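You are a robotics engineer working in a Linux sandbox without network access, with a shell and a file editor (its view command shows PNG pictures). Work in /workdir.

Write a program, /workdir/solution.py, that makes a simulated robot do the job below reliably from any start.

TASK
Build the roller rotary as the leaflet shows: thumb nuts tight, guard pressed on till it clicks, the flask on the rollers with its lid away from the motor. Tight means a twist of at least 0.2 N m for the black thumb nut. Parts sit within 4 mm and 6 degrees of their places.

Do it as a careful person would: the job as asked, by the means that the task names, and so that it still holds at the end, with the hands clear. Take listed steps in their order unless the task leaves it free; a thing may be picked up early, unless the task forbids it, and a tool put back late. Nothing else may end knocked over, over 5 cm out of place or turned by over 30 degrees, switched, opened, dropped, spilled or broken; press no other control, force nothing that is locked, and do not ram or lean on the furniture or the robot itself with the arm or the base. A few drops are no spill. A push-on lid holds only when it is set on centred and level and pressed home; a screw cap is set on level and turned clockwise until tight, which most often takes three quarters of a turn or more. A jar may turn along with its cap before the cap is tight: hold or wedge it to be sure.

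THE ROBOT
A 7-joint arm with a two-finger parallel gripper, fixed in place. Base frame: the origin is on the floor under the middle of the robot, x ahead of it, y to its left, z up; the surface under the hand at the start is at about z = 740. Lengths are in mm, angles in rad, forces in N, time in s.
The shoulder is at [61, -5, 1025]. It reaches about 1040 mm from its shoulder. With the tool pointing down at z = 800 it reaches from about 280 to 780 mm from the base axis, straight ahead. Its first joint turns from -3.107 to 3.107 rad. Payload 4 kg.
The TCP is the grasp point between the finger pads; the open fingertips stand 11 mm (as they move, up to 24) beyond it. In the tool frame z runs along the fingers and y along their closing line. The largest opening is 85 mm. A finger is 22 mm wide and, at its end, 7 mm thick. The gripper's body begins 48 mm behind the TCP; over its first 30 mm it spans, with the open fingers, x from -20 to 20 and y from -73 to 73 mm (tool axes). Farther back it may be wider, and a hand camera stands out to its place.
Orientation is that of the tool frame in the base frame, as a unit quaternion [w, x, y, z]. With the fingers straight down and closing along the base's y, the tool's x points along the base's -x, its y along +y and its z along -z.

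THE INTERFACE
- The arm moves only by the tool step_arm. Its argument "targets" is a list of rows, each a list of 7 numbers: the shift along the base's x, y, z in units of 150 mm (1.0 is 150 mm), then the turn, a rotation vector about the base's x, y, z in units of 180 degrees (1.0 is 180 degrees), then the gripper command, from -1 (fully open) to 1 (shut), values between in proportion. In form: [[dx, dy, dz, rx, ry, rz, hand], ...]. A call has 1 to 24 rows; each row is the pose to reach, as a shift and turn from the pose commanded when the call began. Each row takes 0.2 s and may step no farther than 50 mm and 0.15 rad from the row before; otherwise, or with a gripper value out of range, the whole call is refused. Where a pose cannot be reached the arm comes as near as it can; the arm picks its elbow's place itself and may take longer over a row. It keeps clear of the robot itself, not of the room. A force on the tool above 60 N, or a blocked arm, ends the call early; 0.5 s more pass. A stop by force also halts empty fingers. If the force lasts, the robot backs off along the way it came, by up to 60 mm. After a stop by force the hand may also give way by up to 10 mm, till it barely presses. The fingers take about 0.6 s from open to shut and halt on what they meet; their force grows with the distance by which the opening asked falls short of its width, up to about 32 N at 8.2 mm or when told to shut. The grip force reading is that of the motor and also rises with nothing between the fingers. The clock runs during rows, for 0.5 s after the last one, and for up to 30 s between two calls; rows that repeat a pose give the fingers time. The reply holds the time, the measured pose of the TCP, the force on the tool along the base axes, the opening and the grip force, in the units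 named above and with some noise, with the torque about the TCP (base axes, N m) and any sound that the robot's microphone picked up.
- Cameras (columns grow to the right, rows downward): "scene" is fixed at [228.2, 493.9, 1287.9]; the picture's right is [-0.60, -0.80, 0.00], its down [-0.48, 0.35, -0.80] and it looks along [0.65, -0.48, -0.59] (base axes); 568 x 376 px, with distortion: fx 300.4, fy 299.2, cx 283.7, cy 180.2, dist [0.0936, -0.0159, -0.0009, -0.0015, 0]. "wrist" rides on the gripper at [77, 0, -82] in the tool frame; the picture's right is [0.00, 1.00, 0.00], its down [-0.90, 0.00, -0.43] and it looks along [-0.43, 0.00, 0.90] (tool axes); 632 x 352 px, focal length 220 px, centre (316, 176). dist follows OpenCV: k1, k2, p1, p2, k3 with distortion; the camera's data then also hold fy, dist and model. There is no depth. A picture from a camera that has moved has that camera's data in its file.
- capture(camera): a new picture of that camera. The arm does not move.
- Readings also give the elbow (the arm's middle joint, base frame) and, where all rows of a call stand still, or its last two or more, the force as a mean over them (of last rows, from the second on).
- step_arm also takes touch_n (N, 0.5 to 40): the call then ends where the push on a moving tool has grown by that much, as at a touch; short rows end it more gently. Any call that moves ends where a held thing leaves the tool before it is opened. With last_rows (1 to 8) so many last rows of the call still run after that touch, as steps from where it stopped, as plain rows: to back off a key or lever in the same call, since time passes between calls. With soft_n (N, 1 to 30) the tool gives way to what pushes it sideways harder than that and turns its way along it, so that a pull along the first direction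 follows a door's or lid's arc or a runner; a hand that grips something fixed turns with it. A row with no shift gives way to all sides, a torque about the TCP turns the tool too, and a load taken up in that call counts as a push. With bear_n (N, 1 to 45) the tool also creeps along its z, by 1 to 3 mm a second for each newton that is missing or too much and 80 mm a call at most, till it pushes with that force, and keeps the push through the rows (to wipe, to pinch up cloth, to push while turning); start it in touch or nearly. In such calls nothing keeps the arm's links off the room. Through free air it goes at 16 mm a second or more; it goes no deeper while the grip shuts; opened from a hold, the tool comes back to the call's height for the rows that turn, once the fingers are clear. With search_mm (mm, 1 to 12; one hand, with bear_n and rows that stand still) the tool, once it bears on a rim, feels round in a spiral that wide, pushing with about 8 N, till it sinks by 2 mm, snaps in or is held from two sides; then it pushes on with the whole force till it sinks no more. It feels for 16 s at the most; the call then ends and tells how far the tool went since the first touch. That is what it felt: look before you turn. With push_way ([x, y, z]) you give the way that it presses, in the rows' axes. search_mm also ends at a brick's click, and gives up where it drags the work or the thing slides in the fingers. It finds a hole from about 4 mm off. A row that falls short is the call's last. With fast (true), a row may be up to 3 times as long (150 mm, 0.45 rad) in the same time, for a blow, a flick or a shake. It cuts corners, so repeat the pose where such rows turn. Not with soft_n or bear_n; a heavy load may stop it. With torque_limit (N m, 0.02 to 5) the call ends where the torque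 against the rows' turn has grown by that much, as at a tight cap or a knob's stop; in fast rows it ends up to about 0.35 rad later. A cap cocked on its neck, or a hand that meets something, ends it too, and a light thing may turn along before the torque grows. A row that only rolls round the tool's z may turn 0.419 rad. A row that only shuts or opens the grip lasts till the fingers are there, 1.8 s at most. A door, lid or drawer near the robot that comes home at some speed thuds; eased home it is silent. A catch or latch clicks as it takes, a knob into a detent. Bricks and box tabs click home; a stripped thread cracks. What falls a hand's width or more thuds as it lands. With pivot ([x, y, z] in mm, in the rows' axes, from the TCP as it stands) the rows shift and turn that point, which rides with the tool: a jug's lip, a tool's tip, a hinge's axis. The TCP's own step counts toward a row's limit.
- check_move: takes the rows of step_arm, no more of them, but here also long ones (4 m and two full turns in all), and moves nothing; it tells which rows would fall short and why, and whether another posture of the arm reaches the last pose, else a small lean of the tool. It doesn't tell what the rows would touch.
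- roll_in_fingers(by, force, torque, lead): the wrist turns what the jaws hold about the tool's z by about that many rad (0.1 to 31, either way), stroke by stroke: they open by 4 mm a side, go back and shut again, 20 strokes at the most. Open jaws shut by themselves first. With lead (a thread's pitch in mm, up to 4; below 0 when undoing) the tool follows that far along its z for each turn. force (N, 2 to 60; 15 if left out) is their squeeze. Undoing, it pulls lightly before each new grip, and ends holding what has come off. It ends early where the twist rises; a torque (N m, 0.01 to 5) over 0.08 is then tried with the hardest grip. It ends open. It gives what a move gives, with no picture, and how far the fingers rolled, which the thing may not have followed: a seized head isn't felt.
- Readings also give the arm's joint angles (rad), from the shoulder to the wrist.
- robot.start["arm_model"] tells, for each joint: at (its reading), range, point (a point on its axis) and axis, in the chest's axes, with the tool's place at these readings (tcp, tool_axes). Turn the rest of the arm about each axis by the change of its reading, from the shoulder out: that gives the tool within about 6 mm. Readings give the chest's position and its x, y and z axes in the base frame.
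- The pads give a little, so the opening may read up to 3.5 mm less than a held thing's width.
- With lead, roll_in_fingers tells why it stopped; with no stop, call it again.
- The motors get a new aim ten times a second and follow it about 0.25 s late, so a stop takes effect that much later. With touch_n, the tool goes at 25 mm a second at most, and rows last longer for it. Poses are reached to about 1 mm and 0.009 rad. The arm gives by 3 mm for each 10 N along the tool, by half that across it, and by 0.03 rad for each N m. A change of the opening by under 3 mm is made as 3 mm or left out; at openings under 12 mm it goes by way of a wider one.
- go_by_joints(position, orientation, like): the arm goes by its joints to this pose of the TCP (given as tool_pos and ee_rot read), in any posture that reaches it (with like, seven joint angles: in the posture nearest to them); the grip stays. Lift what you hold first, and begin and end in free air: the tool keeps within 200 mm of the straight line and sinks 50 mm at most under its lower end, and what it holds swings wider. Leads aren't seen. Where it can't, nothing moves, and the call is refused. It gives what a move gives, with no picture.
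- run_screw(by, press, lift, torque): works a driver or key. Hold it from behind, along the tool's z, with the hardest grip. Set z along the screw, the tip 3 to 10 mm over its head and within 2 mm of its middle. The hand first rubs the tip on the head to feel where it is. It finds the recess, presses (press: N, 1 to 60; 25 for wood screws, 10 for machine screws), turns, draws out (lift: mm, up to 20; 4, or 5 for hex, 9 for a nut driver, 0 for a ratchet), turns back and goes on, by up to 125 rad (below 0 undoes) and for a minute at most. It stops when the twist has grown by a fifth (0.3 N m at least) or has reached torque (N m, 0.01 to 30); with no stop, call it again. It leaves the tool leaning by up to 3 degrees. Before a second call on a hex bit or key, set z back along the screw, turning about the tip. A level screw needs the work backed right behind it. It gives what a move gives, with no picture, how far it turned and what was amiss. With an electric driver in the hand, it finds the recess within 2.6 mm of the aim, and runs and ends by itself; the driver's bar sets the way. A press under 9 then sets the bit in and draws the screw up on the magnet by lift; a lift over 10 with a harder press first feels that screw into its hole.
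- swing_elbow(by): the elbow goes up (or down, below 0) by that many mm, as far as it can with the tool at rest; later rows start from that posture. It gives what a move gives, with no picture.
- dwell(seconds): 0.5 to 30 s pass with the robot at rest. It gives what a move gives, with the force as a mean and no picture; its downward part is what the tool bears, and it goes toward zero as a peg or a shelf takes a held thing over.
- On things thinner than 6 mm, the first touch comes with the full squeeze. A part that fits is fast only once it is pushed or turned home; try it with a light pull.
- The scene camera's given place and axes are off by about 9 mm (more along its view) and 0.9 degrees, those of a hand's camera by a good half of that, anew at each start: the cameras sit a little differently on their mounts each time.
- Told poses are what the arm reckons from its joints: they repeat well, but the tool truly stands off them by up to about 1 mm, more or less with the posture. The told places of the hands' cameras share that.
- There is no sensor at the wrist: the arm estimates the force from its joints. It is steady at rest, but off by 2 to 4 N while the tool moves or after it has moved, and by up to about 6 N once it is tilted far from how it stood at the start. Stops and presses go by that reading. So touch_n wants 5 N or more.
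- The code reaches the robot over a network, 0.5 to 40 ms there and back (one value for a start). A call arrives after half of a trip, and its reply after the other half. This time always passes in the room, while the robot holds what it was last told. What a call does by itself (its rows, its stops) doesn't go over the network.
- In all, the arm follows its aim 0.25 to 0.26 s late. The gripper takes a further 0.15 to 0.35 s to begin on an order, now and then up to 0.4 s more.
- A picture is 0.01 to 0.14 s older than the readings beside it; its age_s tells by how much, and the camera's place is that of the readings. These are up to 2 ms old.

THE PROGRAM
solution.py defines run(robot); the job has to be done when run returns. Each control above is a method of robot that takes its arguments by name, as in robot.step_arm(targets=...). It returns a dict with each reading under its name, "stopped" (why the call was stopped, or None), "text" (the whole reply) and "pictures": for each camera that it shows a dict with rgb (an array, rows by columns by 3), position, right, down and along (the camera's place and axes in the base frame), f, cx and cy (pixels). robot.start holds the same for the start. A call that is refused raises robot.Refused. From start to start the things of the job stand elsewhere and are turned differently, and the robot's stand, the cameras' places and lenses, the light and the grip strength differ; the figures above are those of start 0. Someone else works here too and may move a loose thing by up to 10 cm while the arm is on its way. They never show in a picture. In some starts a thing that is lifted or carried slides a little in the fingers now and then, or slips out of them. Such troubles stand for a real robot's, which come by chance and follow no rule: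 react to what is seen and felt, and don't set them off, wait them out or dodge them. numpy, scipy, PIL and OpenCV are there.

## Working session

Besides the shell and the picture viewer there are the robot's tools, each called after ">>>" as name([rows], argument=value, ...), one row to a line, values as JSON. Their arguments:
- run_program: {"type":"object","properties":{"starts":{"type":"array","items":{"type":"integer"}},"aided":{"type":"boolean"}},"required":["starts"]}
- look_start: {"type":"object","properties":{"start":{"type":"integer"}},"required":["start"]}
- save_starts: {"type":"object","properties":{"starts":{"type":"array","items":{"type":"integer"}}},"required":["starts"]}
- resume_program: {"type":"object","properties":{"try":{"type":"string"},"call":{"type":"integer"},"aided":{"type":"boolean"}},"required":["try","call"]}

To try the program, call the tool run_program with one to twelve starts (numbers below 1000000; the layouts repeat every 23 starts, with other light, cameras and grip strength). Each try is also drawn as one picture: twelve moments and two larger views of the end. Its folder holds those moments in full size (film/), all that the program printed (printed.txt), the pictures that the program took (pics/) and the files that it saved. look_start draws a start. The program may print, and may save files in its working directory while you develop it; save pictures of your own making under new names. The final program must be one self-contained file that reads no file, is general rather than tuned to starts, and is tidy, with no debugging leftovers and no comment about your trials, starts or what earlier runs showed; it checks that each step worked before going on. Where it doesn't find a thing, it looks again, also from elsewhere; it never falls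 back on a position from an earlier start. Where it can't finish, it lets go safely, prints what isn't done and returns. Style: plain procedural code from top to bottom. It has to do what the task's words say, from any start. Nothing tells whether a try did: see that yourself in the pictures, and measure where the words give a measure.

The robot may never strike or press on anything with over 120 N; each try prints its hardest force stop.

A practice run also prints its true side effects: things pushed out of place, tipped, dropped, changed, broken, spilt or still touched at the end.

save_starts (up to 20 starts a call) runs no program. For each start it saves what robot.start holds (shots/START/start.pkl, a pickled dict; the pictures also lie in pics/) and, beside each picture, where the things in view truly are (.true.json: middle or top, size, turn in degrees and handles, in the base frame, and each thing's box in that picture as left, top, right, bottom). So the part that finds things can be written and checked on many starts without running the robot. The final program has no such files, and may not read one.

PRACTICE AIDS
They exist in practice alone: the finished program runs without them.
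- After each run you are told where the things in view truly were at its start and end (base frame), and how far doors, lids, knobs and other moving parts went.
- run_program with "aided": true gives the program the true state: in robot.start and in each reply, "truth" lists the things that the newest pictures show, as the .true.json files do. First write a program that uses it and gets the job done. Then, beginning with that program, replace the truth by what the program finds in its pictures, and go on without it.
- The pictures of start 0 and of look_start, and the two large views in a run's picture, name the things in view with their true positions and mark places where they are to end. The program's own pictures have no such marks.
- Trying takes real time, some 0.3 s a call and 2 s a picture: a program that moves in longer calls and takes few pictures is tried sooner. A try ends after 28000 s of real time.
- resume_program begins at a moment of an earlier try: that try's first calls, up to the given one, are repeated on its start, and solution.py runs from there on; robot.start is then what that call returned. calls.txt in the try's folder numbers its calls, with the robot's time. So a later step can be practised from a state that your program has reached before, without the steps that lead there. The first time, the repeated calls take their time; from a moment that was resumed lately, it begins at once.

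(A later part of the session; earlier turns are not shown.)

```bash
cd /workdir && cat src/e_find.py src/f_plan.py
```

```text
# ---------------------------------------------------------------- finding things on the table

CELL = 3.0
LEAST_LIKENESS = dict(base=0.6, leaflet=0.5, rest=0.4, motor=0.45, block=0.55, roller=0.45, bar=0.5, nut=0.6, guard=0.5, flask=0.5)


def plan_view(views, window, level, known):
    """Edges and colours that the pictures agree on in a level plane, on a grid over the window (x0, x1, y0, y1)."""
    xs, ys = np.arange(window[0], window[1], CELL / 2), np.arange(window[2], window[3], CELL / 2)
    grid = np.stack([*np.meshgrid(xs, ys), np.full((len(ys), len(xs)), level)], -1)
    total, weights = 0, 1e-3
    for view in views:
        to_camera = inverse(camera(view))
        mask = view.clear.astype(np.uint8)
        for body, where in known:
            cover(view, mask, body, to_camera @ where, 2)
        seen = apply(to_camera, grid).astype(np.float32)
        pixels = project(view, seen).astype(np.float32)
        steep = (camera(view)[2, 3] - level) / np.linalg.norm(seen, axis=2)
        weight = cv2.remap(mask, pixels, None, cv2.INTER_NEAREST) * (seen[..., 2] > 30) * steep ** 4
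        image = sample(view.image, pixels)
        total = total + np.dstack([edge_field(image), image]) * weight[..., None]
        weights = weights + weight[..., None]
    return cv2.resize((total / weights).astype(np.float32), None, fx=0.5, fy=0.5, interpolation=cv2.INTER_AREA)


def colour_map(plan, name):
    """Where a plan view shows a colour."""
    colours = plan[..., 2:] + 1
    brightness = colours.mean(2)
    tint = np.median((colours / brightness[..., None])[brightness > 10], axis=0) if brightness.max() > 10 else 1
    table = cv2.medianBlur(np.minimum(brightness, 255).astype(np.uint8), 35)[..., None] * tint + 1
    return has_colour(name, (colours / table).reshape(-1, 3)).reshape(brightness.shape).astype(np.float32)


def sweep(plan, body, lying, window, turns):
    """Poses of a body that lies so, the likeliest first: its top is compared with the plan view at every place and turn."""
    up = lying[2, :3]
    eye = inverse(lying)[:3, 3] + 5000 * up
    facing = np.sort([body.left @ up, body.right @ up], axis=0)
    edges = np.flatnonzero((facing[1] > 0.1) & (body.crease | (facing[0] < 0.1)) & (np.abs(body.tangents @ up) < 0.5) &
                           ~hidden(body.points, eye, body))
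    edges = edges[::len(edges) // 90 + 1]
    top = (body.skin_normals @ up > 0.5) & ~hidden(body.skin, eye, body)
    patches = [np.flatnonzero(top & (body.colours == name)) for name in sorted(set(body.colours[top]))]
    patches = [patch[np.linspace(0, len(patch) - 1, 9).astype(int)] for patch in patches]
    pad = int(2 * body.radius / CELL)

    @functools.cache
    def layer(level, what):
        image = plan(TABLE + level)
        return np.pad(cv2.GaussianBlur(image[..., what] if what in (0, 1) else colour_map(image, what), (0, 0), 0.8), pad)

    def under(point, what):
        i, j = np.rint(point[:2] / CELL).astype(int) + pad
        return layer(round(point[2] / 10) * 10, what)[j:-2 * pad + j or None, i:-2 * pad + i or None]

    best, best_turn = 0, 0
    for turn in turns:
        at = pose(turn=Z * turn) @ lying
        tangents = body.tangents[edges] @ at[:3, :3].T
        angles = (2 * np.arctan2(tangents[:, 0], -tangents[:, 1])).astype(np.float32)
        met = sum(np.cos(a) * under(p, 0) + np.sin(a) * under(p, 1) for p, a in zip(apply(at, body.points[edges]), angles))
        colour = sum(under(apply(at, body.skin[k]), body.colours[k]) for patch in patches for k in patch)
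        score = met / len(edges) * (0.15 + colour / (9 * len(patches)))
        best, best_turn = np.maximum(best, score), np.where(score > best, turn, best_turn)
    peaks = sorted(np.argwhere((best == cv2.dilate(best, np.ones((7, 7)))) & (best > 0.04)), key=lambda p: -best[tuple(p)])
    return [pose((window[0] + (i + 0.25) * CELL, window[2] + (j + 0.25) * CELL, TABLE), Z * best_turn[j, i]) @ lying
            for j, i in peaks[:100]]


def screens():
    """The known things whose share of a picture holds nothing new."""
    return [(SHAPES[t.kind], t.at) for t in now.things if t.kind not in ("rest", "base")]


def planner(views, window):
    known = screens()
    return functools.cache(lambda level: plan_view(views, window, level, known))


def nudged(at, body, by):
    """The pose, shifted and turned about the body's middle."""
    middle = apply(at, body.corners.mean(0))
    return pose(middle + by[:3], by[3:6]) @ pose(-middle) @ at


def around(view, but=None):
    """The known things that could hide something in a picture, in the camera's axes."""
    return [(SHAPES[t.kind], inverse(camera(view)) @ t.at) for t in now.things if t is not but and t.kind != "rest"]


def best_views(views, body, at, count, but=None):
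    """The pictures that show most of a body, and nearest."""
    points = body.points[::max(1, len(body.points) // 40)]
    worth = []
    for view in views:
        placed = inverse(camera(view)) @ at
        share = in_sight(view, apply(placed, points), around(view, but)).mean()
        worth.append((share > 0.2) * share / np.linalg.norm(placed[:3, 3]) ** 2)
    return [views[k] for k in np.argsort(worth)[::-1][:count] if worth[k] > 0]


def grope(kind, at, views, shifts, turns):
    """Of the poses that these level shifts and turns make of a guess, the one whose outline meets most edges."""
    body, sights = SHAPES[kind], []
    for view in views:
        back, mask = inverse(camera(view)), np.pad(view.clear[1:-1, 1:-1], 1).astype(np.uint8)
        for other, where in screens():
            cover(view, mask, other, back @ where, 2)
        points, _, normals = outline(view, body, back @ at)
        every = len(points) // 90 + 1
        angles = 2 * np.arctan2(normals[::every, 1], normals[::every, 0])
        sights.append((view, view.field * mask[..., None], back, points[::every], angles))
    best = (-np.inf, at)
    for turn in turns:
        turned, score = nudged(at, body, np.r_[0, 0, 0, Z * turn]), np.zeros(len(shifts))
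        for view, edges, back, points, angles in sights:
            field = sample(edges, project(view, apply(back @ turned, points) + (shifts @ back[:3, :3].T)[:, None]))
            score += (field[..., 0] * np.cos(angles) + field[..., 1] * np.sin(angles)).mean(1)
        best = max(best, (score.max(), shifted(turned, shifts[score.argmax()])), key=lambda b: b[0])
    return best[1]


def level_grid(along, across, step, turn=0.0):
    u, v = np.meshgrid(np.arange(-along, along + 0.1, step), np.arange(-across, across + 0.1, step))
    return apply(pose(turn=Z * turn), np.c_[u.ravel(), v.ravel(), 0 * u.ravel()])


def refine(kind, at, views, spread, reaches, but=None):
    """The pose near the given one that fits the pictures best, and how like the kind it looks there (0 to 1)."""
    body = SHAPES[kind]
    if not views:
        return at, 0.0
    backs, others = [inverse(camera(v)) for v in views], [around(v, but) for v in views]
    by, met = fit(lambda x: [(v, body, back @ nudged(at, body, x), o) for v, back, o in zip(views, backs, others)],
                  spread, reaches)
    at = nudged(at, body, by)
    return at, met * (0.3 + 0.7 * colour_share(views, body, [back @ at for back in backs], others))


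def play(kind, shift):
    """How far a thing that lies on the table may be from a guess: shifts, then turns."""
    rolls = kind in ("roller", "flask")
    return [shift, shift, 2 * shift if rolls else 0.7] + [0.03 * shift if rolls else 0.004] * 2 + [0.03 * shift]


def overlaps(kind, at, thing):
    """Whether a body at this pose would stand within another thing."""
    a, b, relative = SHAPES[kind], SHAPES[thing.kind], inverse(thing.at) @ at
    return distance(at, thing.at) < a.radius + b.radius and (
        inside(apply(relative, a.cloud), b, -2.5).mean() > 0.05 or inside(apply(inverse(relative), b.cloud), a, -2.5).mean() > 0.05
        or (kind == thing.kind and np.linalg.norm(apply(relative, a.corners.mean(0)) - a.corners.mean(0)) < 15))


def find(wanted, views, window, any_way=False):
    """Add to the known things those of the wanted kinds (with their numbers) that the pictures show in a window."""
    plan, guesses = planner(views, window), []
    for kind, count in wanted.items():
        body, vague = SHAPES[kind], kind in ("flask", "rest")
        for up, height in LYING[kind] if any_way else LYING[kind][:1]:
            steps = 1 if kind == "nut" and up[2] else 4 * int(body.radius / 5 + 3)
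            peaks = sweep(plan, body, lying_pose(up, height), window, np.arange(steps) * 2 * np.pi / steps)
            for at in itertools.islice((p for p in peaks if is_free(kind, p)), count + (6 if vague else 3)):
                near = best_views(views, body, at, 3)
                for turn in turns_about(Z, 2 if kind in ("motor", "flask", "rest") else 1):
                    guess = pose(at[:3, 3], turn[:3, :3] @ at[:3, :3])
                    if vague:
                        guess = grope(kind, guess, near, level_grid(24, 24, 3), np.arange(-15, 16, 5) * DEG)
                    guesses.append((kind, *refine(kind, guess, near, play(kind, 3), (5, 3, 2, 2))))
    admit(guesses, dict(wanted))


def is_free(kind, at):
    return not any(overlaps(kind, at, t) for t in now.things if (kind == "rest") == (t.kind == "rest") or t.kind == "leaflet")


def admit(guesses, wanted):
    """Take the likeliest guesses (kind, pose, likeness) among the known things."""
    for kind, at, likeness in sorted(guesses, key=lambda g: -g[2]):
        if wanted[kind] and likeness > LEAST_LIKENESS[kind] and is_free(kind, at):
            now.things.append(SimpleNamespace(kind=kind, at=at, done=False))
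            trace("admit", kind, at[:3, 3].round(), likeness)
            wanted[kind] -= 1


def find_leaflets(views):
    """Add the standing leaflets to the known things, one by one, going by their foot lines."""
    window, body = (500, 1100, -760, 640), SHAPES["leaflet"]
    foot, count = shape([box((-210, 210), (-96, -94), (0, 1), "steel")]), 0
    while count < len(now.things):
        count, guesses = len(now.things), []
        for at in sweep(planner(views, window), foot, pose(), window, np.arange(-120, -60, 1.5) * DEG)[:8]:
            at = grope("leaflet", at, views, level_grid(240, 4, 4, heading(at)), np.array([-1, 0, 1]) * DEG)
            near = best_views(views, body, at, 5)
            guesses.append(("leaflet", *refine("leaflet", at, near, [5, 5, 1, 0.003, 0.003, 0.02], (5, 3, 2))))
        admit(guesses, {"leaflet": 1})


def calibrate(views, at, reaches):
    """Fit the base's pose and the hand camera's true place on its mount together. Returns that pose and the fit."""
    body, lens = SHAPES["base"], now.lens

    def base_at(x):
        return shifted(at @ pose(turn=Z * x[8]), (x[6], x[7], 0))

    x, met = fit(lambda x: [(v, body, inverse(v.told @ lens @ pose(x[:3], x[3:6])) @ base_at(x), around(v)) for v in views],
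                 [6] * 3 + [0.012] * 3 + [5, 5, 0.03], reaches)
    return base_at(x), lens @ pose(x[:3], x[3:6]), met


def find_base(one_way, other_way):
    """Find the base in pictures that were taken with the hand spun two opposite ways, and calibrate the camera on it."""
    window, plate = (330, 950, -450, 500), shape(SHAPES["base"].solids[:1])
    first, second = (sweep(planner(views, window), plate, pose(), window, np.arange(0, 180, 2.5) * DEG)[:4]
                     for views in (one_way, other_way))
    fits = []
    for a, b in itertools.product(first, second):
        if distance(a, b) < 40 and abs(np.sin(heading(a) - heading(b))) < 0.1:
            error = (b - a)[:3, 3] / 2
            now.lens = pose(one_way[0].told[:3, :3].T @ error)
            fits += [calibrate(one_way + other_way, shifted(a, error) @ turn, (8, 6, 4, 3, 2, 2)) for turn in turns_about(Z, 2)]
    at, now.lens, met = max(fits, key=lambda f: f[2], default=(None, pose(), 0))
    if met > LEAST_LIKENESS["base"]:
        now.calibrated = True
        for view in one_way + other_way:
            mask_hand(view)
        return at
# ---------------------------------------------------------------- planning grasps and ways

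CARRY_HEIGHT = TABLE + 72  # above every loose part


def obstacles(but=None):
    return np.vstack([np.zeros((0, 3))] + [apply(t.at, SHAPES[t.kind].cloud) for t in now.things if t is not but])


def touches(body, at, cloud, margin):
    """Whether a body at a pose comes within the margin of any point of a cloud."""
    points = apply(inverse(at), cloud)
    close = ((points > body.corners.min(0) - margin) & (points < body.corners.max(0) + margin)).all(1)
    return inside(points[close], body, margin).any()


def lowest(body, at):
    return apply(at, body.corners)[:, 2].min()


def hand_clear(tool, width, cloud, margin):
    hand = hand_shape(min(85, round(width)))
    return lowest(hand, tool) > TABLE + min(margin, 1.5) and not touches(hand, tool, cloud, margin)


@functools.cache
def grasps(kind):
    """Every grasp of a kind: the tool's pose in the part's axes, the width, the pinched point, and how poor the grasp is."""
    found = []
    for rank, (point, closing, width, depths, *aside) in enumerate(PINCHES[kind]):
        for side, pitch, depth in itertools.product(BOTH, np.arange(0, 360, 5) * DEG, depths):
            way = pose(turn=closing * pitch)[:3, :3] @ (X if closing[2] else -Z)
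            if kind in ("roller", "flask") and way[2] > -0.5:
                continue
            axes = np.array([np.cross(side * closing, way), side * closing, way]).T
            tool = pose(point + axes @ (sum(aside), 0, depth - fingertip(width)), axes)
            found.append((tool, width, point, 0.04 * min(rank, 3) + 0.02 * (depths[0] - depth)))
    return SimpleNamespace(**{name: np.array(column) for name, column in zip(("tools", "widths", "points", "costs"), zip(*found))})


def levelled(kind, at):
    """A round part's pose, turned about its own axis so that its grasps come from straight above."""
    if kind not in AXES or abs(at[2, :3] @ AXES[kind]) > 0.7:
        return at
    axis = AXES[kind]
    start = Z if axis[0] else X
    return at @ pose(turn=axis * np.arctan2(at[2, :3] @ np.cross(axis, start), at[2, :3] @ start))


def strain(tools, most_lean):
    """How awkward poses of the tool are; infinite for those that won't do."""
    lean = np.arccos(np.clip(-tools[..., 2, 2], -1, 1))
    cost, good = np.full(lean.shape, np.inf), lean < most_lean * DEG
    tools, lean = tools[good], lean[good]
    angles, bend = np.abs(posture(tools)), posture(pose(100 * Z) @ tools)[:, 5]
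    stretch = np.maximum(0, np.linalg.norm(wrist_of(tools), axis=1) - 712)
    awkward = lean + lean ** 2 + 0.01 * angles[:, 6] + 0.05 * angles[:, 4] + 0.3 * np.maximum(0, bend - 1.5) + 0.004 * stretch
    cost[good] = np.where(in_reach(tools) & (bend < MOST_BEND), awkward, np.inf)
    return cost


def stand(kind, at, most_lean=56, rolls=(0,), rise=0):
    """A place of a part, with the tool's pose and its cost for each turn that leaves the part alike and each grasp.

    Rolls tilt the jaws against the part's faces, to reach farther; rise is the way straight up that must be in reach too.
    """
    grips, tools, extra = grasps(kind), [], []
    for roll in rolls:
        pinched = np.array([pose((0, 0, (p - g[:3, 3]) @ g[:3, 2])) for g, p in zip(grips.tools, grips.points)])
        rolled = grips.tools @ pinched @ pose(turn=X * roll * DEG) @ np.linalg.inv(pinched)
        tools += [levelled(kind, at) @ turn @ rolled for turn in ALIKE[kind]]
        extra += [0.015 * abs(roll)] * len(ALIKE[kind])
    tools = np.array(tools)
    costs = np.maximum(strain(tools, most_lean), strain(pose(Z * rise) @ tools, most_lean)) + np.array(extra)[:, None]
    return SimpleNamespace(kind=kind, at=at, tools=tools, costs=costs, least=costs.min(0), tried={})


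def approach(place, grasp, cloud):
    """The best pose of the tool for a grasp at a place with the hand clear of all else, and the opening to come or leave with.

    A grasp that has no such pose is struck from the place's list.
    """
    if grasp in place.tried:
        return place.tried[grasp]
    width, own = grasps(place.kind).widths[grasp], apply(place.at, SHAPES[place.kind].cloud)
    order = [k for k in np.argsort(place.costs[:, grasp])[:20] if np.isfinite(place.costs[k, grasp])]
    choices = itertools.product(order, ((20, 4, 0), (12, 2.5, 0.03), (7, 1, 0.1)))
    for k, (spare, margin, _) in sorted(choices, key=lambda c: place.costs[c[0], grasp] + c[1][2]):
        tool = place.tools[k, grasp]
        if (hand_clear(tool, width + spare, own, 0.5) and hand_clear(tool, width, cloud, margin) and
                all(hand_clear(tool @ pose(-Z * back), width + spare, cloud, margin) for back in (0, 20, 45))):
            place.tried[grasp] = SimpleNamespace(tool=tool, opening=width + spare, width=width, grasp=grasp)
            return place.tried[grasp]
    place.least[grasp] = np.inf


def move_cost(start, end):
    return start.least + end.least + grasps(start.kind).costs


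def link(start, end, cloud):
    """How to take a part at one place so that it can be put down at another; None where no grasp serves both."""
    costs = move_cost(start, end)
    for grasp in np.argsort(costs)[:np.isfinite(costs).sum()]:
        if approach(start, grasp, cloud) and approach(end, grasp, cloud):
            return approach(start, grasp, cloud), approach(end, grasp, cloud)


def free_spots(cloud, radius):
    """The best free patches of the table for a thing of this radius: one nearer to the robot and one farther, the better first."""
    spots = np.array([(x, y) for x in range(370, 671, 30) for y in range(-390, 481, 30) if 430 < np.hypot(x, y) < 680])
    room = np.array([np.linalg.norm(cloud[:, :2] - spot, axis=1).min() for spot in spots]) - radius
    worth = np.minimum(room, 70) + 5 * np.minimum(room - 10, 0) - 0.1 * np.linalg.norm(spots - (540, now.base.at[1, 3]), axis=1)
    best = [np.where((np.hypot(*spots.T) > 560) == far, worth, -np.inf).argmax() for far in (False, True)]
    return spots[sorted(best, key=lambda k: -worth[k])]


def stages(kind, cloud):
    """Places on free patches of the table to lay a part down on, in each way that it can lie."""
    body, places = SHAPES[kind], []
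    for spot, (up, height), turn in itertools.product(free_spots(cloud, body.radius), LYING[kind], turns_about(Z, 12)):
        at = turn @ lying_pose(up, height)
        at = shifted(at, (*(spot - apply(at, body.corners.mean(0))[:2]), TABLE))
        if not touches(body, at, cloud, 8):
            places.append(stand(kind, at))
    return places


def seat_pose(seat, height):
    """The pose of a part at a height over its seat. A nut at the edge of the arm's reach leans as little as it must."""
    at = now.base.at @ seat.place @ pose(Z * height)
    if seat.kind != "nut":
        return at
    tip = apply(now.base.at, (*seat.place[:2, 3], STUD_TOP))
    leans = [pose(tip, np.cross(unit((tip - SHOULDER) * (1, 1, 0)), Z) * lean) @ pose(-tip) for lean in np.arange(0, 4, 0.25) * DEG]
    spans = np.linalg.norm(wrist_of(np.array(leans) @ pose(tip + 40 * Z) @ DOWN), axis=1)
    return leans[np.maximum(spans, UPPER_ARM + FOREARM - 5).argmin()] @ at


def route(part, seat):
    """How to take a part next, and the place on the table where it goes first if no one grasp gets it to its seat."""
    cloud = obstacles(part)
    start = stand(part.kind, part.at, rolls=(0,) if part.kind in AXES else (0, -3, 3, -6, 6, -9, 9, -12, 12))
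    end = stand(part.kind, seat_pose(seat, seat.drop), seat.most_lean, rise=seat.rise)
    if link(start, end, cloud):
        return *link(start, end, cloud), None
    places = [start, end, *stages(part.kind, cloud)]
    costs = np.array([[1 + move_cost(a, b).min() for b in places] for a in places])
    while True:
        following = dijkstra(costs.T, indices=1, return_predecessors=True)[1]
        if following[0] < 0:
            raise Trouble(f"no grasp gets the {part.kind} to its place")
        here = 0
        while here != 1 and link(places[here], places[following[here]], cloud):
            here = following[here]
        if here == 1:
            return *link(start, places[following[0]], cloud), places[following[0]]
        for k in (here, following[here]):
            costs[k] = costs[:, k] = [1 + move_cost(places[k], other).min() for other in places]


def travel(goal):
    """Go to a pose through free air, over everything and round the leaflets."""
    cloud, start = obstacles(now.held), now.aim
    bodies = [(hand_shape(opening()), pose())] + ([(SHAPES[now.held.kind], now.hold)] if now.held else [])

    def crowded(tool, margin, floor):
        return any(lowest(body, tool @ at) < floor or touches(body, tool @ at, cloud, margin) for body, at in bodies)

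    def aloft(tool, height, pull):
        return drawn_in(shifted(tool, Z * (height - tool[2, 3]) - pull * unit(wrist_of(tool) * (1, 1, 0))))

    for rise, pull, straighten in sorted(itertools.product((0, 25, 50, 90, 140, 200), (0, 50, 120, 200), (0, 1)), key=sum):
        top = max(start[2, 3], goal[2, 3]) + rise
        first, last = aloft(start, top, pull), aloft(goal, top, pull)
        up, across, down = line(start, first, 30), swing(first, last, straighten), line(last, goal, 30)
        bend = max(MOST_BEND, posture(start)[5] + 0.01, posture(goal)[5] + 0.01)
        if (posture(np.array(up + across + down))[:, 5].max() < bend and not any(crowded(p, 10, CARRY_HEIGHT - 8) for p in across)
                and not any(crowded(p, 0, TABLE) for p in up + down)):
            break
    else:
        raise Trouble("no free way was found for the hand")
    trace("travel", rise, pull, straighten)
    if not send(up * (distance(start, first) > 1) + across + down):
        raise Trouble(f"the arm was stopped on its way ({now.reply['stopped']})")
    if abs(now.reply["joint angles"][2]) > 0.5:
        note(now.robot.swing_elbow(by=200), now.aim)
```

```bash
cd /workdir && cat src/g_look.py src/h_handle.py
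```

```text
# ---------------------------------------------------------------- looking

COUNTS = dict(motor=1, block=2, roller=2, bar=2, nut=4, guard=1, flask=1, rest=1)
WHOLE_TABLE = (280, 1000, -620, 700)


def look():
    reply = now.robot.capture(camera="wrist")
    now.heard += reply.get("heard") or ""
    view = make_view(reply["pictures"]["wrist"], opening())
    trace_view(view)
    return view


def look_from(tool):
    travel(drawn_in(tool))
    return look()


def views_round(place):
    """Pictures of a place from two sides."""
    tools = [upright((np.clip(place[0], 420, 620), place[1], 990), spin * DEG) @ pose(20 * X) for spin in (90, 270)]
    return [look_from(tool) for tool in sorted(tools, key=lambda t: abs(posture(t)[6] - now.reply["joint angles"][6]))]


def missing():
    counts = {kind: count - sum(t.kind == kind for t in now.things) for kind, count in COUNTS.items()}
    return {kind: count for kind, count in counts.items() if count}


def find_missing(views, window, any_way=False):
    """Find the parts that aren't known: first those with clear edges, then the others in what is left of the pictures."""
    for vague in (False, True):
        find({kind: count for kind, count in missing().items() if (kind in ("flask", "rest")) == vague}, views, window, any_way)


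def scan_table(shift=0):
    """Pictures of the whole table: one row of them going left, and one coming back with the hand spun round."""
    rows = ((90, [(500, -480), (570, -260), (590, -40), (590, 180), (550, 400)]),
            (270, [(470, 530), (520, 320), (500, 100), (500, -120), (500, -340)]))
    return [[look_from(upright((x - shift / 2, y + shift, 1000), spin * DEG)) for x, y in row] for spin, row in rows]


def survey():
    """Find the base, calibrate the camera on it, and find everything else."""
    by_joints(upright((480, -150, 1030), 90 * DEG))
    for shift in (0, 90, -70):
        there, back = scan_table(shift)
        at = find_base(there, back)
        if at is not None:
            break
    else:
        raise Trouble("the base was not found")
    now.base = SimpleNamespace(kind="base", at=at, done=True)
    now.things.append(now.base)
    find_leaflets(there + back)
    find_missing(there + back, WHOLE_TABLE)
    close = [look_from(upright((*at[:2, 3], 915), spin * DEG) @ pose(-25 * X)) for spin in (270, 180, 90)]
    now.base.at, now.lens, _ = calibrate(there + back + close, at, (4, 3, 2, 2))
    trace("survey", now.lens[:3, 3], [(t.kind, t.at[:3, 3].round().tolist()) for t in now.things], missing())
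    search_table(COUNTS)


def move_base(at):
    """Take the base, and all that sits on it, to stand at this pose."""
    level, back = pose((*at[:2, 3], TABLE), Z * heading(at)), inverse(now.base.at)
    for thing in now.things:
        if thing.done:
            thing.at = level if thing is now.base else level @ back @ thing.at


def follow_base(views, shift, turn):
    """Bring the pose of the base, which may have slid and turned so far, up to date. Tells whether it was seen."""
    before = now.base.at

    def settle(guess):
        move_base(guess)
        return refine("base", guess, views, [1.5, 1.5, 0.7, 0.001, 0.001, 0.006], (4, 3, 2, 2), now.base)

    at, likeness = settle(before)
    if likeness < 0.6:
        other = settle(grope("base", before, views, level_grid(shift, shift, 2), np.arange(-turn, turn + 1) * DEG))
        at, likeness = other if other[1] > likeness + 0.08 else (at, likeness)
    trace("base", (at - before)[:3, 3], turn_between(before, at)[2] / DEG, likeness)
    move_base(at if likeness > 0.3 else before)
    return likeness > 0.3


def check_base(view):
    """Measure the base in a close picture, so that it shares the errors of all else that is measured in it."""
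    if not follow_base([view], 24, 6):
        send([drawn_in(shifted(now.aim, Z * height)) for height in (20, 50)])
        found = follow_base(views_round(now.base.at[:3, 3]), 110, 30)
        raise Trouble("the base has moved" if found else "the base is not to be seen")


def take_stock(views, window):
    """Bring the loose things in a window up to date: follow those that are still about there, and find the others anew."""
    for thing in [t for t in now.things if not t.done and t.kind in COUNTS]:
        near = best_views(views, SHAPES[thing.kind], thing.at, 3, thing)
        if near and window[0] < thing.at[0, 3] < window[1] and window[2] < thing.at[1, 3] < window[3]:
            thing.at, likeness = refine(thing.kind, thing.at, near, play(thing.kind, 3), (5, 3, 2, 2), thing)
            if likeness < LEAST_LIKENESS[thing.kind]:
                forget(thing)
    find_missing(views, window, any_way=True)
    trace("stock", [(t.kind, t.at[:3, 3].round().tolist()) for t in now.things if not t.done and t.kind != "leaflet"], missing())


def forget(thing):
    now.things = [t for t in now.things if t is not thing]


def window_round(place):
    return max(place[0] - 220, WHOLE_TABLE[0]), place[0] + 220, place[1] - 220, place[1] + 220


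def search_table(kinds):
    """Look over the whole table again, from other places, while things of these kinds are missing."""
    for shift in (60, -60):
        if any(kind in kinds for kind in missing()):
            set_opening(85)
            take_stock(sum(scan_table(shift), []), WHOLE_TABLE)


def loose_part(kind):
    """The nearest loose part of a kind."""
    search_table([kind])
    parts = [t for t in now.things if t.kind == kind and not t.done]
    if not parts:
        raise Trouble(f"no loose {kind} was found")
    return min(parts, key=lambda t: distance(t.at, now.tool))
# ---------------------------------------------------------------- taking and putting

FIRST_TWIST = 2.4  # rad that a nut is turned before the fingers first open


def follow(part, view, shift):
    """Bring a part's pose up to date from one close picture."""
    reaches = (8, 5, 3, 2, 2) if shift > 1 else (5, 3, 2)
    at, likeness = refine(part.kind, part.at, [view], play(part.kind, shift), reaches, part)
    trace("follow", part.kind, (at - part.at)[:3, 3], turn_between(part.at, at) / DEG, likeness)
    if likeness < LEAST_LIKENESS[part.kind] - 0.1:
        raise Trouble(f"the {part.kind} is not where it was")
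    change, part.at = at @ inverse(part.at), at
    return change


def pick(part, take):
    """Take a part and lift it clear. It is looked at from above and once more from between the fingers."""
    if abs(opening() - take.opening) > 3:
        set_opening(take.opening)
    above = take.tool @ pose(-75 * Z)
    view = look_from(shifted(above, Z * max(0, CARRY_HEIGHT - lowest(hand_shape(opening()), above))))
    point = apply(take.tool, Z * fingertip(take.width))
    change = follow(part, view, 2)
    tool = drawn_in(pose(apply(change, point), Z * heading(change)) @ pose(-point) @ take.tool, 1.5)
    ready = drawn_in(tool @ pose(-45 * Z))
    if not (slide(ready) and slide(tool, 15, touch_n=10)) and distance(now.tool, tool) > 2.5:
        raise Trouble(f"the hand met something on its way to the {part.kind}")
    follow(part, look(), 1)
    set_opening(0)
    if not take.width - 4.5 < now.reply["gripper_width"] < take.width + 3:
        set_opening(take.opening)
        raise Trouble(f"the grasp missed the {part.kind}")
    now.held, now.hold = part, between_pads(inverse(now.tool) @ part.at, part.kind, take.grasp)
    now.width = now.reply["gripper_width"]
    lift()


def lift():
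    """Raise the held part straight up till it is clear of the loose parts, and of the rotary where it is over that."""
    part, body, at = now.held, SHAPES[now.held.kind], now.tool @ now.hold
    built = np.vstack([apply(t.at, SHAPES[t.kind].cloud) for t in now.things if t.done])
    under = built[np.linalg.norm(built[:, :2] - at[:2, 3], axis=1) < body.radius]
    rise = max(CARRY_HEIGHT, under[:, 2].max(initial=0) + 8) - min(lowest(body, at), lowest(hand_shape(opening()), now.tool))
    if not send([drawn_in(shifted(now.aim, Z * h)) for h in (4, 12, *np.linspace(25, max(rise, 30), 4))]):
        raise Trouble(f"the {part.kind} did not come up ({now.reply['stopped']})")


def between_pads(hold, kind, grasp):
    """A part's pose in the hand once the pads have centred and squared it: the planned one, shifted and pitched."""
    planned, point = inverse(grasps(kind).tools[grasp]), grasps(kind).points[grasp]
    hold = nearest_alike(kind, hold, planned)
    square = pose(turn=Y * turn_between(planned, hold)[1]) @ planned
    return shifted(square, (apply(hold, point) - apply(square, point)) * (1, 0, 1))


def nearest_alike(kind, at, other):
    """Of the poses that look the same as this one, the one that is turned least from another."""
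    best = max((at @ turn for turn in ALIKE[kind]), key=lambda p: np.trace(p[:3, :3].T @ other[:3, :3]))
    if kind in AXES:
        return best @ pose(turn=AXES[kind] * (turn_between(best, other) @ best[:3, :3] @ AXES[kind]))
    return best


def still_held():
    return now.held is not None and now.reply["gripper_width"] > now.width / 2


def check_hold(view):
    """Measure how the held part sits in the fingers; it may have slid or swung in them."""
    part, body = now.held, SHAPES[now.held.kind]
    if not still_held():
        raise Trouble(f"the {part.kind} slipped out of the fingers")
    to_camera, pinch = inverse(now.mount @ now.lens), pose(Z * (fingertip(opening()) - 8))
    dim = part.kind == "nut"  # black between black fingers: its tilt and depth hardly show
    spread = [2, 0.5, 0.5, 0.004, 0.004, 0.004] if dim else [3, 0.7, 3, 0.006, 0.06, 0.006]

    def measure(shift, depth, pitch):
        def hold(x):
            return pinch @ pose(x[:3] + (shift, 0, depth), x[3:] + Y * pitch * DEG) @ inverse(pinch) @ now.hold

        x, met = fit(lambda x: [(view, body, to_camera @ hold(x), ())], spread, (8, 5, 3, 2, 2))
        return met, hold(x)

    met, hold = measure(0, 0, 0)
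    if met < (0.55 if dim else 0.75):
        starts = itertools.product((0, -6, 6), (0, 3, 6), (0,) if dim else (0, -8, 8, -18, 18))
        best = max((measure(*start) for start in starts), key=lambda m: m[0])
        met, hold = best if best[0] > met + 0.06 else (met, hold)
    if met < 0.5:
        raise Trouble(f"the {part.kind} does not sit in the fingers as it should")
    trace("held", met, (hold - now.hold)[:3, 3], turn_between(now.hold, hold) / DEG)
    now.hold, part.at = hold, view.told @ inverse(now.mount) @ hold


def tool_for(at, near):
    """The tool's pose that puts the held part there, turned as little as may be from a given one."""
    return nearest_alike(now.held.kind, at, near @ now.hold) @ inverse(now.hold)


def let_go(width):
    """Open the fingers and draw them back."""
    if now.held:
        now.held.at, now.held = now.tool @ now.hold, None
    set_opening(width)
    send([drawn_in(now.aim @ pose(-Z * back)) for back in (4, 10, 20, 40, 60)])


def lay_down(part, put):
    """Put the held part down on the table."""
    travel(drawn_in(shifted(put.tool, Z * (CARRY_HEIGHT - TABLE))))
    check_hold(look())
    tool = tool_for(put.tool @ inverse(grasps(part.kind).tools[put.grasp]), put.tool)
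    tool = shifted(tool, Z * (TABLE - lowest(SHAPES[part.kind], tool @ now.hold)))
    if not slide(shifted(tool, 45 * Z)):
        raise Trouble(f"the {part.kind} was not laid down ({now.reply['stopped']})")
    slide(shifted(tool, -2 * Z), 10, touch_n=6)
    if now.tool[2, 3] > tool[2, 3] + 5 or not still_held():
        raise Trouble(f"the {part.kind} was not laid down ({now.reply['stopped']})")
    let_go(put.opening)


def insert(part, seat, put):
    """Lower the held part into its seat. Where it catches on something, look again and try a little to one side."""
    travel(drawn_in(shifted(put.tool, Z * (seat.rise + 8))))
    for aside in ((0, 0), (0.8, 0), (-1.5, 0), (2.2, 0), (0, 1.5), (0, -1.5)):
        view = look()
        check_hold(view)
        check_base(view)
        tool = tool_for(seat_pose(seat, seat.drop), put.tool) @ pose((*aside, 0))
        if not in_reach(shifted(tool, Z * seat.rise), -1):
            raise Trouble(f"the {part.kind} can't be brought to its seat as it is held")
        if not slide(shifted(tool, Z * seat.rise), 6):
            raise Trouble(f"the arm was stopped over the seat ({now.reply['stopped']})")
        slide(shifted(tool, -Z * seat.push), 10, touch_n=12)
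        short = now.tool[2, 3] - tool[2, 3]
        trace("insert", part.kind, aside, "short", short, (now.tool - tool)[:2, 3], truly(part.kind, seat.place))
        if not still_held():
            raise Trouble(f"the {part.kind} slipped out of the fingers")
        if short < seat.slack and (part.kind != "nut" or short > -seat.slack and catch_thread()):
            return
        slide(drawn_in(shifted(tool, Z * (seat.rise + 8))))
    raise Trouble(f"the {part.kind} does not go into its seat")


def catch_thread():
    """Press the held nut on the stud's tip and turn it on. Tells whether it then withstands a light pull."""
    pressed = shifted(now.tool @ now.hold, -3 * Z)
    turning = [pressed @ pose(turn=-Z * angle) @ inverse(now.hold) for angle in np.linspace(0, FIRST_TWIST, 7)]
    send(turning)
    level = now.tool[2, 3]
    slide(shifted(now.aim, Z * (level + 2.5 - now.aim[2, 3])))
    trace("pull", now.tool[2, 3] - level, readings())
    if now.tool[2, 3] < level + 1.5 and still_held():
        slide(shifted(now.aim, -2.5 * Z))
        return True
    send([shifted(tool, 6 * Z) for tool in turning[::-1]])
    return False


def bring(part, seat):
    """Bring a part into its seat, by way of the table where the grasp has to change. The fingers stay shut on it."""
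    for _ in range(6):
        take, put, stage = route(part, seat)
        trace("route", part.kind, part.at[:3, 3], "stage" if stage else "direct", [np.r_[spin_and_lean(t.tool)][:3] / DEG for t in (take, put)], take.opening, put.opening)
        pick(part, take)
        if not stage:
            insert(part, seat, put)
            return put
        lay_down(part, put)
    raise Trouble(f"the {part.kind} could not be brought into a good grasp")


def free_hand():
    """Get the hand empty and clear of everything, after a trouble."""
    if still_held():
        lift()
        put_aside(now.held)
    else:
        if now.held:
            at = now.tool @ now.hold
            now.held.at, now.held = shifted(at, Z * (TABLE - lowest(SHAPES[now.held.kind], at))), None
        send([drawn_in(now.aim @ pose(-Z * back)) for back in (8, 20, 40, 70)])
    set_opening(85)


def put_aside(part):
    """Lay the held part on a free patch of the table in whichever way it is nearest to lying, going down by touch."""
    spot, at = free_spots(obstacles(part), SHAPES[part.kind].radius)[0], now.tool @ now.hold
    ups = [turn[:3, :3] @ up for up, _ in LYING[part.kind] for turn in ALIKE[part.kind]]
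    up = at[:3, :3] @ max(ups, key=lambda u: at[2, :3] @ u)
    spin, lean = spin_and_lean(pose(turn=unit(np.cross(up, Z)) * np.arccos(min(1, up[2]))) @ now.tool)
    tools = np.array([pose((*spot, TABLE + 60), Z * turn) @ upright((0, 0, 0), spin, lean) for turn in np.arange(12) * np.pi / 6])
    tool = tools[strain(tools, 90).argmin()]
    tool = shifted(tool, Z * (TABLE - lowest(SHAPES[part.kind], tool @ now.hold)))
    travel(shifted(tool, Z * (CARRY_HEIGHT - TABLE)))
    slide(shifted(tool, -10 * Z), 10, touch_n=6)
    let_go(min(85, now.width + 20))
```

```bash
cd /workdir && cat src/i_job.py build.py dev/tracing.py dev/rep.py dev/resume.py
```

```text
# ---------------------------------------------------------------- the job

NUT_TORQUES = 0.4, 0.3  # N m, well over what counts as tight; the second is for fingers that slip at the first
NUT_PITCH = 1.25  # mm a turn
MOST_PRESS = 52  # N on the guard
TRIES = 8  # for one step


def step(what, kind, place, rise, most_lean=16, drop=0.0, push=2.0, slack=2.5, finish=None):
    """One step of the leaflet: where on the base a part belongs, how it is brought there, and what is then done to it.

    It comes straight down over rise, with the tool leaning by most_lean at most, to drop over its place. The hand aims
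    deeper than that by push; if it stops higher by more than slack, the part has caught on something.
    """
    return SimpleNamespace(what=what, kind=kind, place=place, rise=rise, most_lean=most_lean, drop=drop, push=push, slack=slack,
                           finish=finish, part=None)


def steps():
    """The leaflet's steps in their order."""
    across = Z * 90 * DEG
    return [
        step("the motor in its pocket", "motor", pose((POCKET_X, 0, PLATE_TOP + 21)), 16),
        *(step("a bearing block on its studs", "block", pose((x, 0, PLATE_TOP), across), 74) for x in STUD_XS),
        *(step("a roller in its notches", "roller", pose((24.7, side * ROLLER_Y, ROLLER_Z)), 22) for side in BOTH),
        *(step("a keeper bar on its studs", "bar", pose((x, 0, 67), across), 21, drop=3, push=0) for x in STUD_XS),
        *(step("a thumb nut tight", "nut", pose((x, side * STUD_Y, 72)), 8, 4.5, drop=8, push=6, slack=3.5, finish=tighten)
          for x in STUD_XS for side in BOTH),
        step("the guard clicked on", "guard", pose((CLIP_X, 0, PLATE_TOP)), 76, 10, drop=3, slack=2, finish=press_home),
        step("the flask on the rollers", "flask", pose((34.8, 0, ROLLER_Z + 32.7)), 20, 45),
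    ]


def is_seated(part, seat, views):
    """Whether the pictures show a part in its seat."""
    goal, middle = now.base.at @ seat.place, SHAPES[part.kind].corners.mean(0)
    at, likeness = refine(part.kind, goal, views, [2, 2, 2, 0.03, 0.03, 0.03], (6, 4, 3, 2, 2), part)
    off, turned = np.linalg.norm(apply(at, middle) - apply(goal, middle)), np.linalg.norm(turn_between(goal, at))
    trace("seated", part.kind, apply(inverse(goal) @ at, middle) - middle, turned / DEG, likeness, truly(part.kind, seat.place))
    return likeness > 0.42 and off < 3.8 and turned < 4.5 * DEG


def mark_done(part, seat):
    part.at, part.done = now.base.at @ seat.place, True


def check_seated(part, seat):
    view = look()
    check_base(view)
    if not is_seated(part, seat, [view]):
        part.done = False
        raise Trouble(f"the {part.kind} is not seen in its seat")
    mark_done(part, seat)


def set_in(part, seat):
    """Put a part in its seat; a nut, on the first turn of its thread."""
    put = bring(part, seat)
    if part.kind == "nut":
        mark_done(part, seat)
        now.held, seat.turned = None, FIRST_TWIST
    else:
        let_go(put.opening)
        check_seated(part, seat)


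def tighten(part, seat):
    """Run a nut down its stud till it has twice withstood the torque, centring the fingers on it anew for each round."""
    hold, withstood = inverse(pose(Z * (10 + fingertip(26))) @ DOWN), 0

    def height():
        return seat.drop - seat.turned * NUT_PITCH / (2 * np.pi)

    set_opening(38)
    for _ in range(9):
        tool = nearest_alike("nut", seat_pose(seat, max(height(), 0)), now.tool @ hold) @ inverse(hold)
        if distance(now.tool, tool) > 20:
            travel(drawn_in(shifted(tool, 35 * Z)))
        trace("centre", (tool - now.tool)[:3, 3])
        slide(tool, 8)
        note(now.robot.roll_in_fingers(by=31, force=20, torque=NUT_TORQUES[height() < -3], lead=NUT_PITCH))
        seat.turned += now.reply["fingers rolled"]
        trace("roll", seat.turned, now.reply["strokes"], readings())
        stop = now.reply["stopped"] or ""
        if "nothing" in stop:
            part.done = False
            raise Trouble("the nut came off its stud")
        withstood = withstood + 1 if "torque asked for" in stop else 0
        if withstood == 2:
            break
    else:
        raise Trouble("the nut did not come tight")
    let_go(46)
    view = look()
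    check_base(view)
    if not is_seated(part, seat, [view]) and height() > 2:
        raise Trouble("the nut stuck before it was down")


def press_home(part, seat):
    """Press on the guard's roof with the shut fingers, a little harder each time, till it clicks."""
    if "snap" not in now.heard:
        set_opening(0)
        roof = now.base.at @ seat.place @ pose(Z * (66 + fingertip(0)))
        tool = min((roof @ turn @ DOWN for turn in turns_about(Z, 4)), key=lambda t: np.linalg.norm(turn_between(now.tool, t)))
        travel(shifted(tool, 25 * Z))
        slide(shifted(tool, -5 * Z), 3, touch_n=6)
        while "snap" not in now.heard and np.linalg.norm(now.reply["force"]) < MOST_PRESS and now.aim[2, 3] > tool[2, 3] - 36:
            if not slide(shifted(now.aim, -2 * Z)):
                break
            trace("press", now.tool[2, 3] - tool[2, 3], readings())
        slide(shifted(tool, 50 * Z))
        set_opening(85)
        check_seated(part, seat)
    if "snap" not in now.heard:
        raise Trouble("the guard did not click")


def recover(part, seat):
    """After a trouble: free the hand and find out where the part now is."""
    free_hand()
    place = part.at[:3, 3]
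    views = views_round(place)
    if part.kind != "nut" and not part.done and distance(part.at, now.base.at @ seat.place) < 80:
        if follow_base(views, 24, 6) and is_seated(part, seat, views):
            mark_done(part, seat)
    take_stock(views, window_round(place))


def do_step(seat):
    now.heard = ""
    for attempt in range(TRIES):
        try:
            if attempt and seat.part:
                recover(seat.part, seat)
            if not (seat.part and seat.part.done):
                seat.part = loose_part(seat.kind)
                set_in(seat.part, seat)
            if seat.finish:
                seat.finish(seat.part, seat)
            return
        except (Trouble, now.robot.Refused) as trouble:
            trace("TROUBLE", trouble)
            print(f"Trouble with {seat.what}: {trouble}.")
    raise Trouble(f"{seat.what} was tried {TRIES} times")


def inspect(seats):
    """Look the rotary over from two sides. Gives the steps whose parts are not seen in their seats."""
    set_opening(85)
    views = views_round(now.base.at[:3, 3])
    follow_base(views, 110, 30)
    return [seat for seat in seats if not is_seated(seat.part, seat, views)]


def begin(robot):
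    now.robot, now.grip, now.held, now.heard = robot, -1.0, None, ""
    now.lens, now.calibrated, now.mounts, now.things = pose(), False, [], []
    note(robot.start)


def run(robot):
    begin(robot)
    seats = steps()
    left = list(seats)
    try:
        survey()
        while left:
            do_step(left[0])
            left.pop(0)
        left = inspect(seats)
    except (Trouble, robot.Refused) as trouble:
        print(f"Stopped: {trouble}.")
        free_hand()
    print(f"Not done: {'; '.join(seat.what for seat in left)}." if left else "The rotary is built.")
"""build.py dev|final: joins src/*.py into solution.py"""
import glob,re,sys
parts=[open(f).read().strip('\n') for f in sorted(glob.glob('/workdir/src/*.py'))]
if sys.argv[1]=='dev':
    parts.insert(1,open('/workdir/dev/tracing.py').read())
    parts+=[open(f).read() for f in sys.argv[2:]]
text='\n\n\n'.join(parts)+'\n'
if sys.argv[1]=='dev': text+='\n_run=run\ndef run(robot): _run(_Spy(robot))\n'
if sys.argv[1]=='final':
    text=re.sub(r'(?m)^ *trace(_view)?\(.*\n','',text)
compile(text,'solution.py','exec')
open('/workdir/solution.py','w').write(text)
print(len(text.split('\n')),'lines')
import pickle,time
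np.set_printoptions(suppress=True,precision=2,linewidth=220)
_log=[None]; _t0=time.time(); _views=[]
def _f(a):
    if isinstance(a,(float,np.floating)): return f'{a:.2f}'
    return str(a)
def trace(*a):
    if _log[0] is None: _log[0]=open('log.txt','w',buffering=1)
    print(f"[{getattr(now,'reply',{}).get('t',0):.0f}|{time.time()-_t0:.0f}]",*map(_f,a),file=_log[0])
def readings():
    r=now.reply
    extra={k:v for k,v in r.items() if 'heard' in k and v}
    return f"F{np.round(r['force']).astype(int).tolist()} w{r['gripper_width']} j{np.round(r['joint angles'],1).tolist()} {r['stopped'] or ''} {extra or ''}"
def trace_view(v):
    _views.append(1); n=len(_views)
    trace('view',n,'call',_calls[0])
    pickle.dump(dict(jpg=cv2.imencode('.png',v.rgb)[1],told=v.told,f=v.f,centre=v.centre,opening=v.opening,lens=now.lens,calibrated=now.calibrated,tool=now.tool,truth=_T.get('last'),
        things=[(t.kind,t.at,t.done,t is now.held) for t in now.things],hold=getattr(now,'hold',None)),open(f'v{n:03d}.pkl','wb'))

_N={'drive motor':'motor','bearing block':'block','keeper bar':'bar','blue roller':'roller','steel flask':'flask','black thumb nut':'nut','wheel guard':'guard','rotary base':'base'}
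_T={}
def truly(kind,place):
    tr=_T.get('last') or []
    b=[x for x in tr if _N.get(x['name'])=='base']; c=[x for x in tr if _N.get(x['name'])==kind]
    if not b or not c: return ''
    B=pose((*b[0]['centre'][:2],740),Z*b[0]['yaw']*DEG); mid=apply(place,(SHAPES[kind].corners.min(0)+SHAPES[kind].corners.max(0))/2)
    return 'TRUE',min((apply(inverse(B),x['centre'])-mid for x in c),key=np.linalg.norm).round(1).tolist()

_calls=[0]
class _Spy:
    def __init__(s,r): s._r=r; s.start=r.start; s.Refused=r.Refused
    def __getattr__(s,k):
        def f(**a):
            r=getattr(s._r,k)(**a); _calls[0]+=1
            if k=='capture': _T['last']=r.get('truth')
            if r.get('heard'): trace('HEARD',r['heard'])
            return r
        return f
"""rep.py RUN: short report of each try of a batch"""
import glob,sys,re,pickle,numpy as np
N={'drive motor':'motor','bearing block':'block','keeper bar':'bar','blue roller':'roller','steel flask':'flask','black thumb nut':'nut','wheel guard':'guard','rotary base':'base'}
for d in sorted(glob.glob(f'/workdir/runs/{sys.argv[1]}_*')):
    L=open(d+'/log.txt').read().split('\n'); s=int(d.split('start')[1])
    print(f'== {s} (layout {s%23})',L[-2][:14],open(d+'/printed.txt').read().strip().split('\n')[-1][:100])
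    for l in L:
        if 'TROUBLE' in l: print('   ',re.sub(r'; the commanded.*|stopped in ','',l)[:120])
        elif ' insert ' in l and '(0, 0)' not in l: print('   ',l[:110])
        elif ' pull ' in l and float(l.split()[2])>0.5: print('   ',l[:40])
        elif ' base [' in l:
            x=[float(v) for v in re.findall(r'-?\d+\.\d*',l.split('base')[1])]
            if np.hypot(*x[:2])>2.2 or x[-1]<0.4: print('   ',l[:70])
        elif ' survey ' in l and not l.endswith('{}'): print('    missing',l[l.rindex('{'):])
    t=[l.split()[2] for l in L if ' roll ' in l and 'asked' in l]; print('    tight at',*t)
import glob
def restore(robot,run,n):
    begin(robot)
    f=lambda n: pickle.load(open(glob.glob(f'/workdir/runs/{run}*/v{n:03d}.pkl')[0],'rb'))
    now.mounts=[inverse(f(k)['tool'])@f(k)['told'] for k in range(1,12)]; now.mount=now.mounts[0]
    d=f(n); now.lens=d['lens']; now.calibrated=True
    now.things=[SimpleNamespace(kind=k,at=at,done=dn) for k,at,dn,h in d['things']]; now.hold=d['hold']
    for t,x in zip(now.things,d['things']):
        if x[3]: now.held=t; now.width=now.reply['gripper_width']
    now.base=[t for t in now.things if t.kind=='base'][0]; now.grip=1. if now.held else 1-now.reply['gripper_width']/42.5 if now.reply['gripper_width']<85 else -1.
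```

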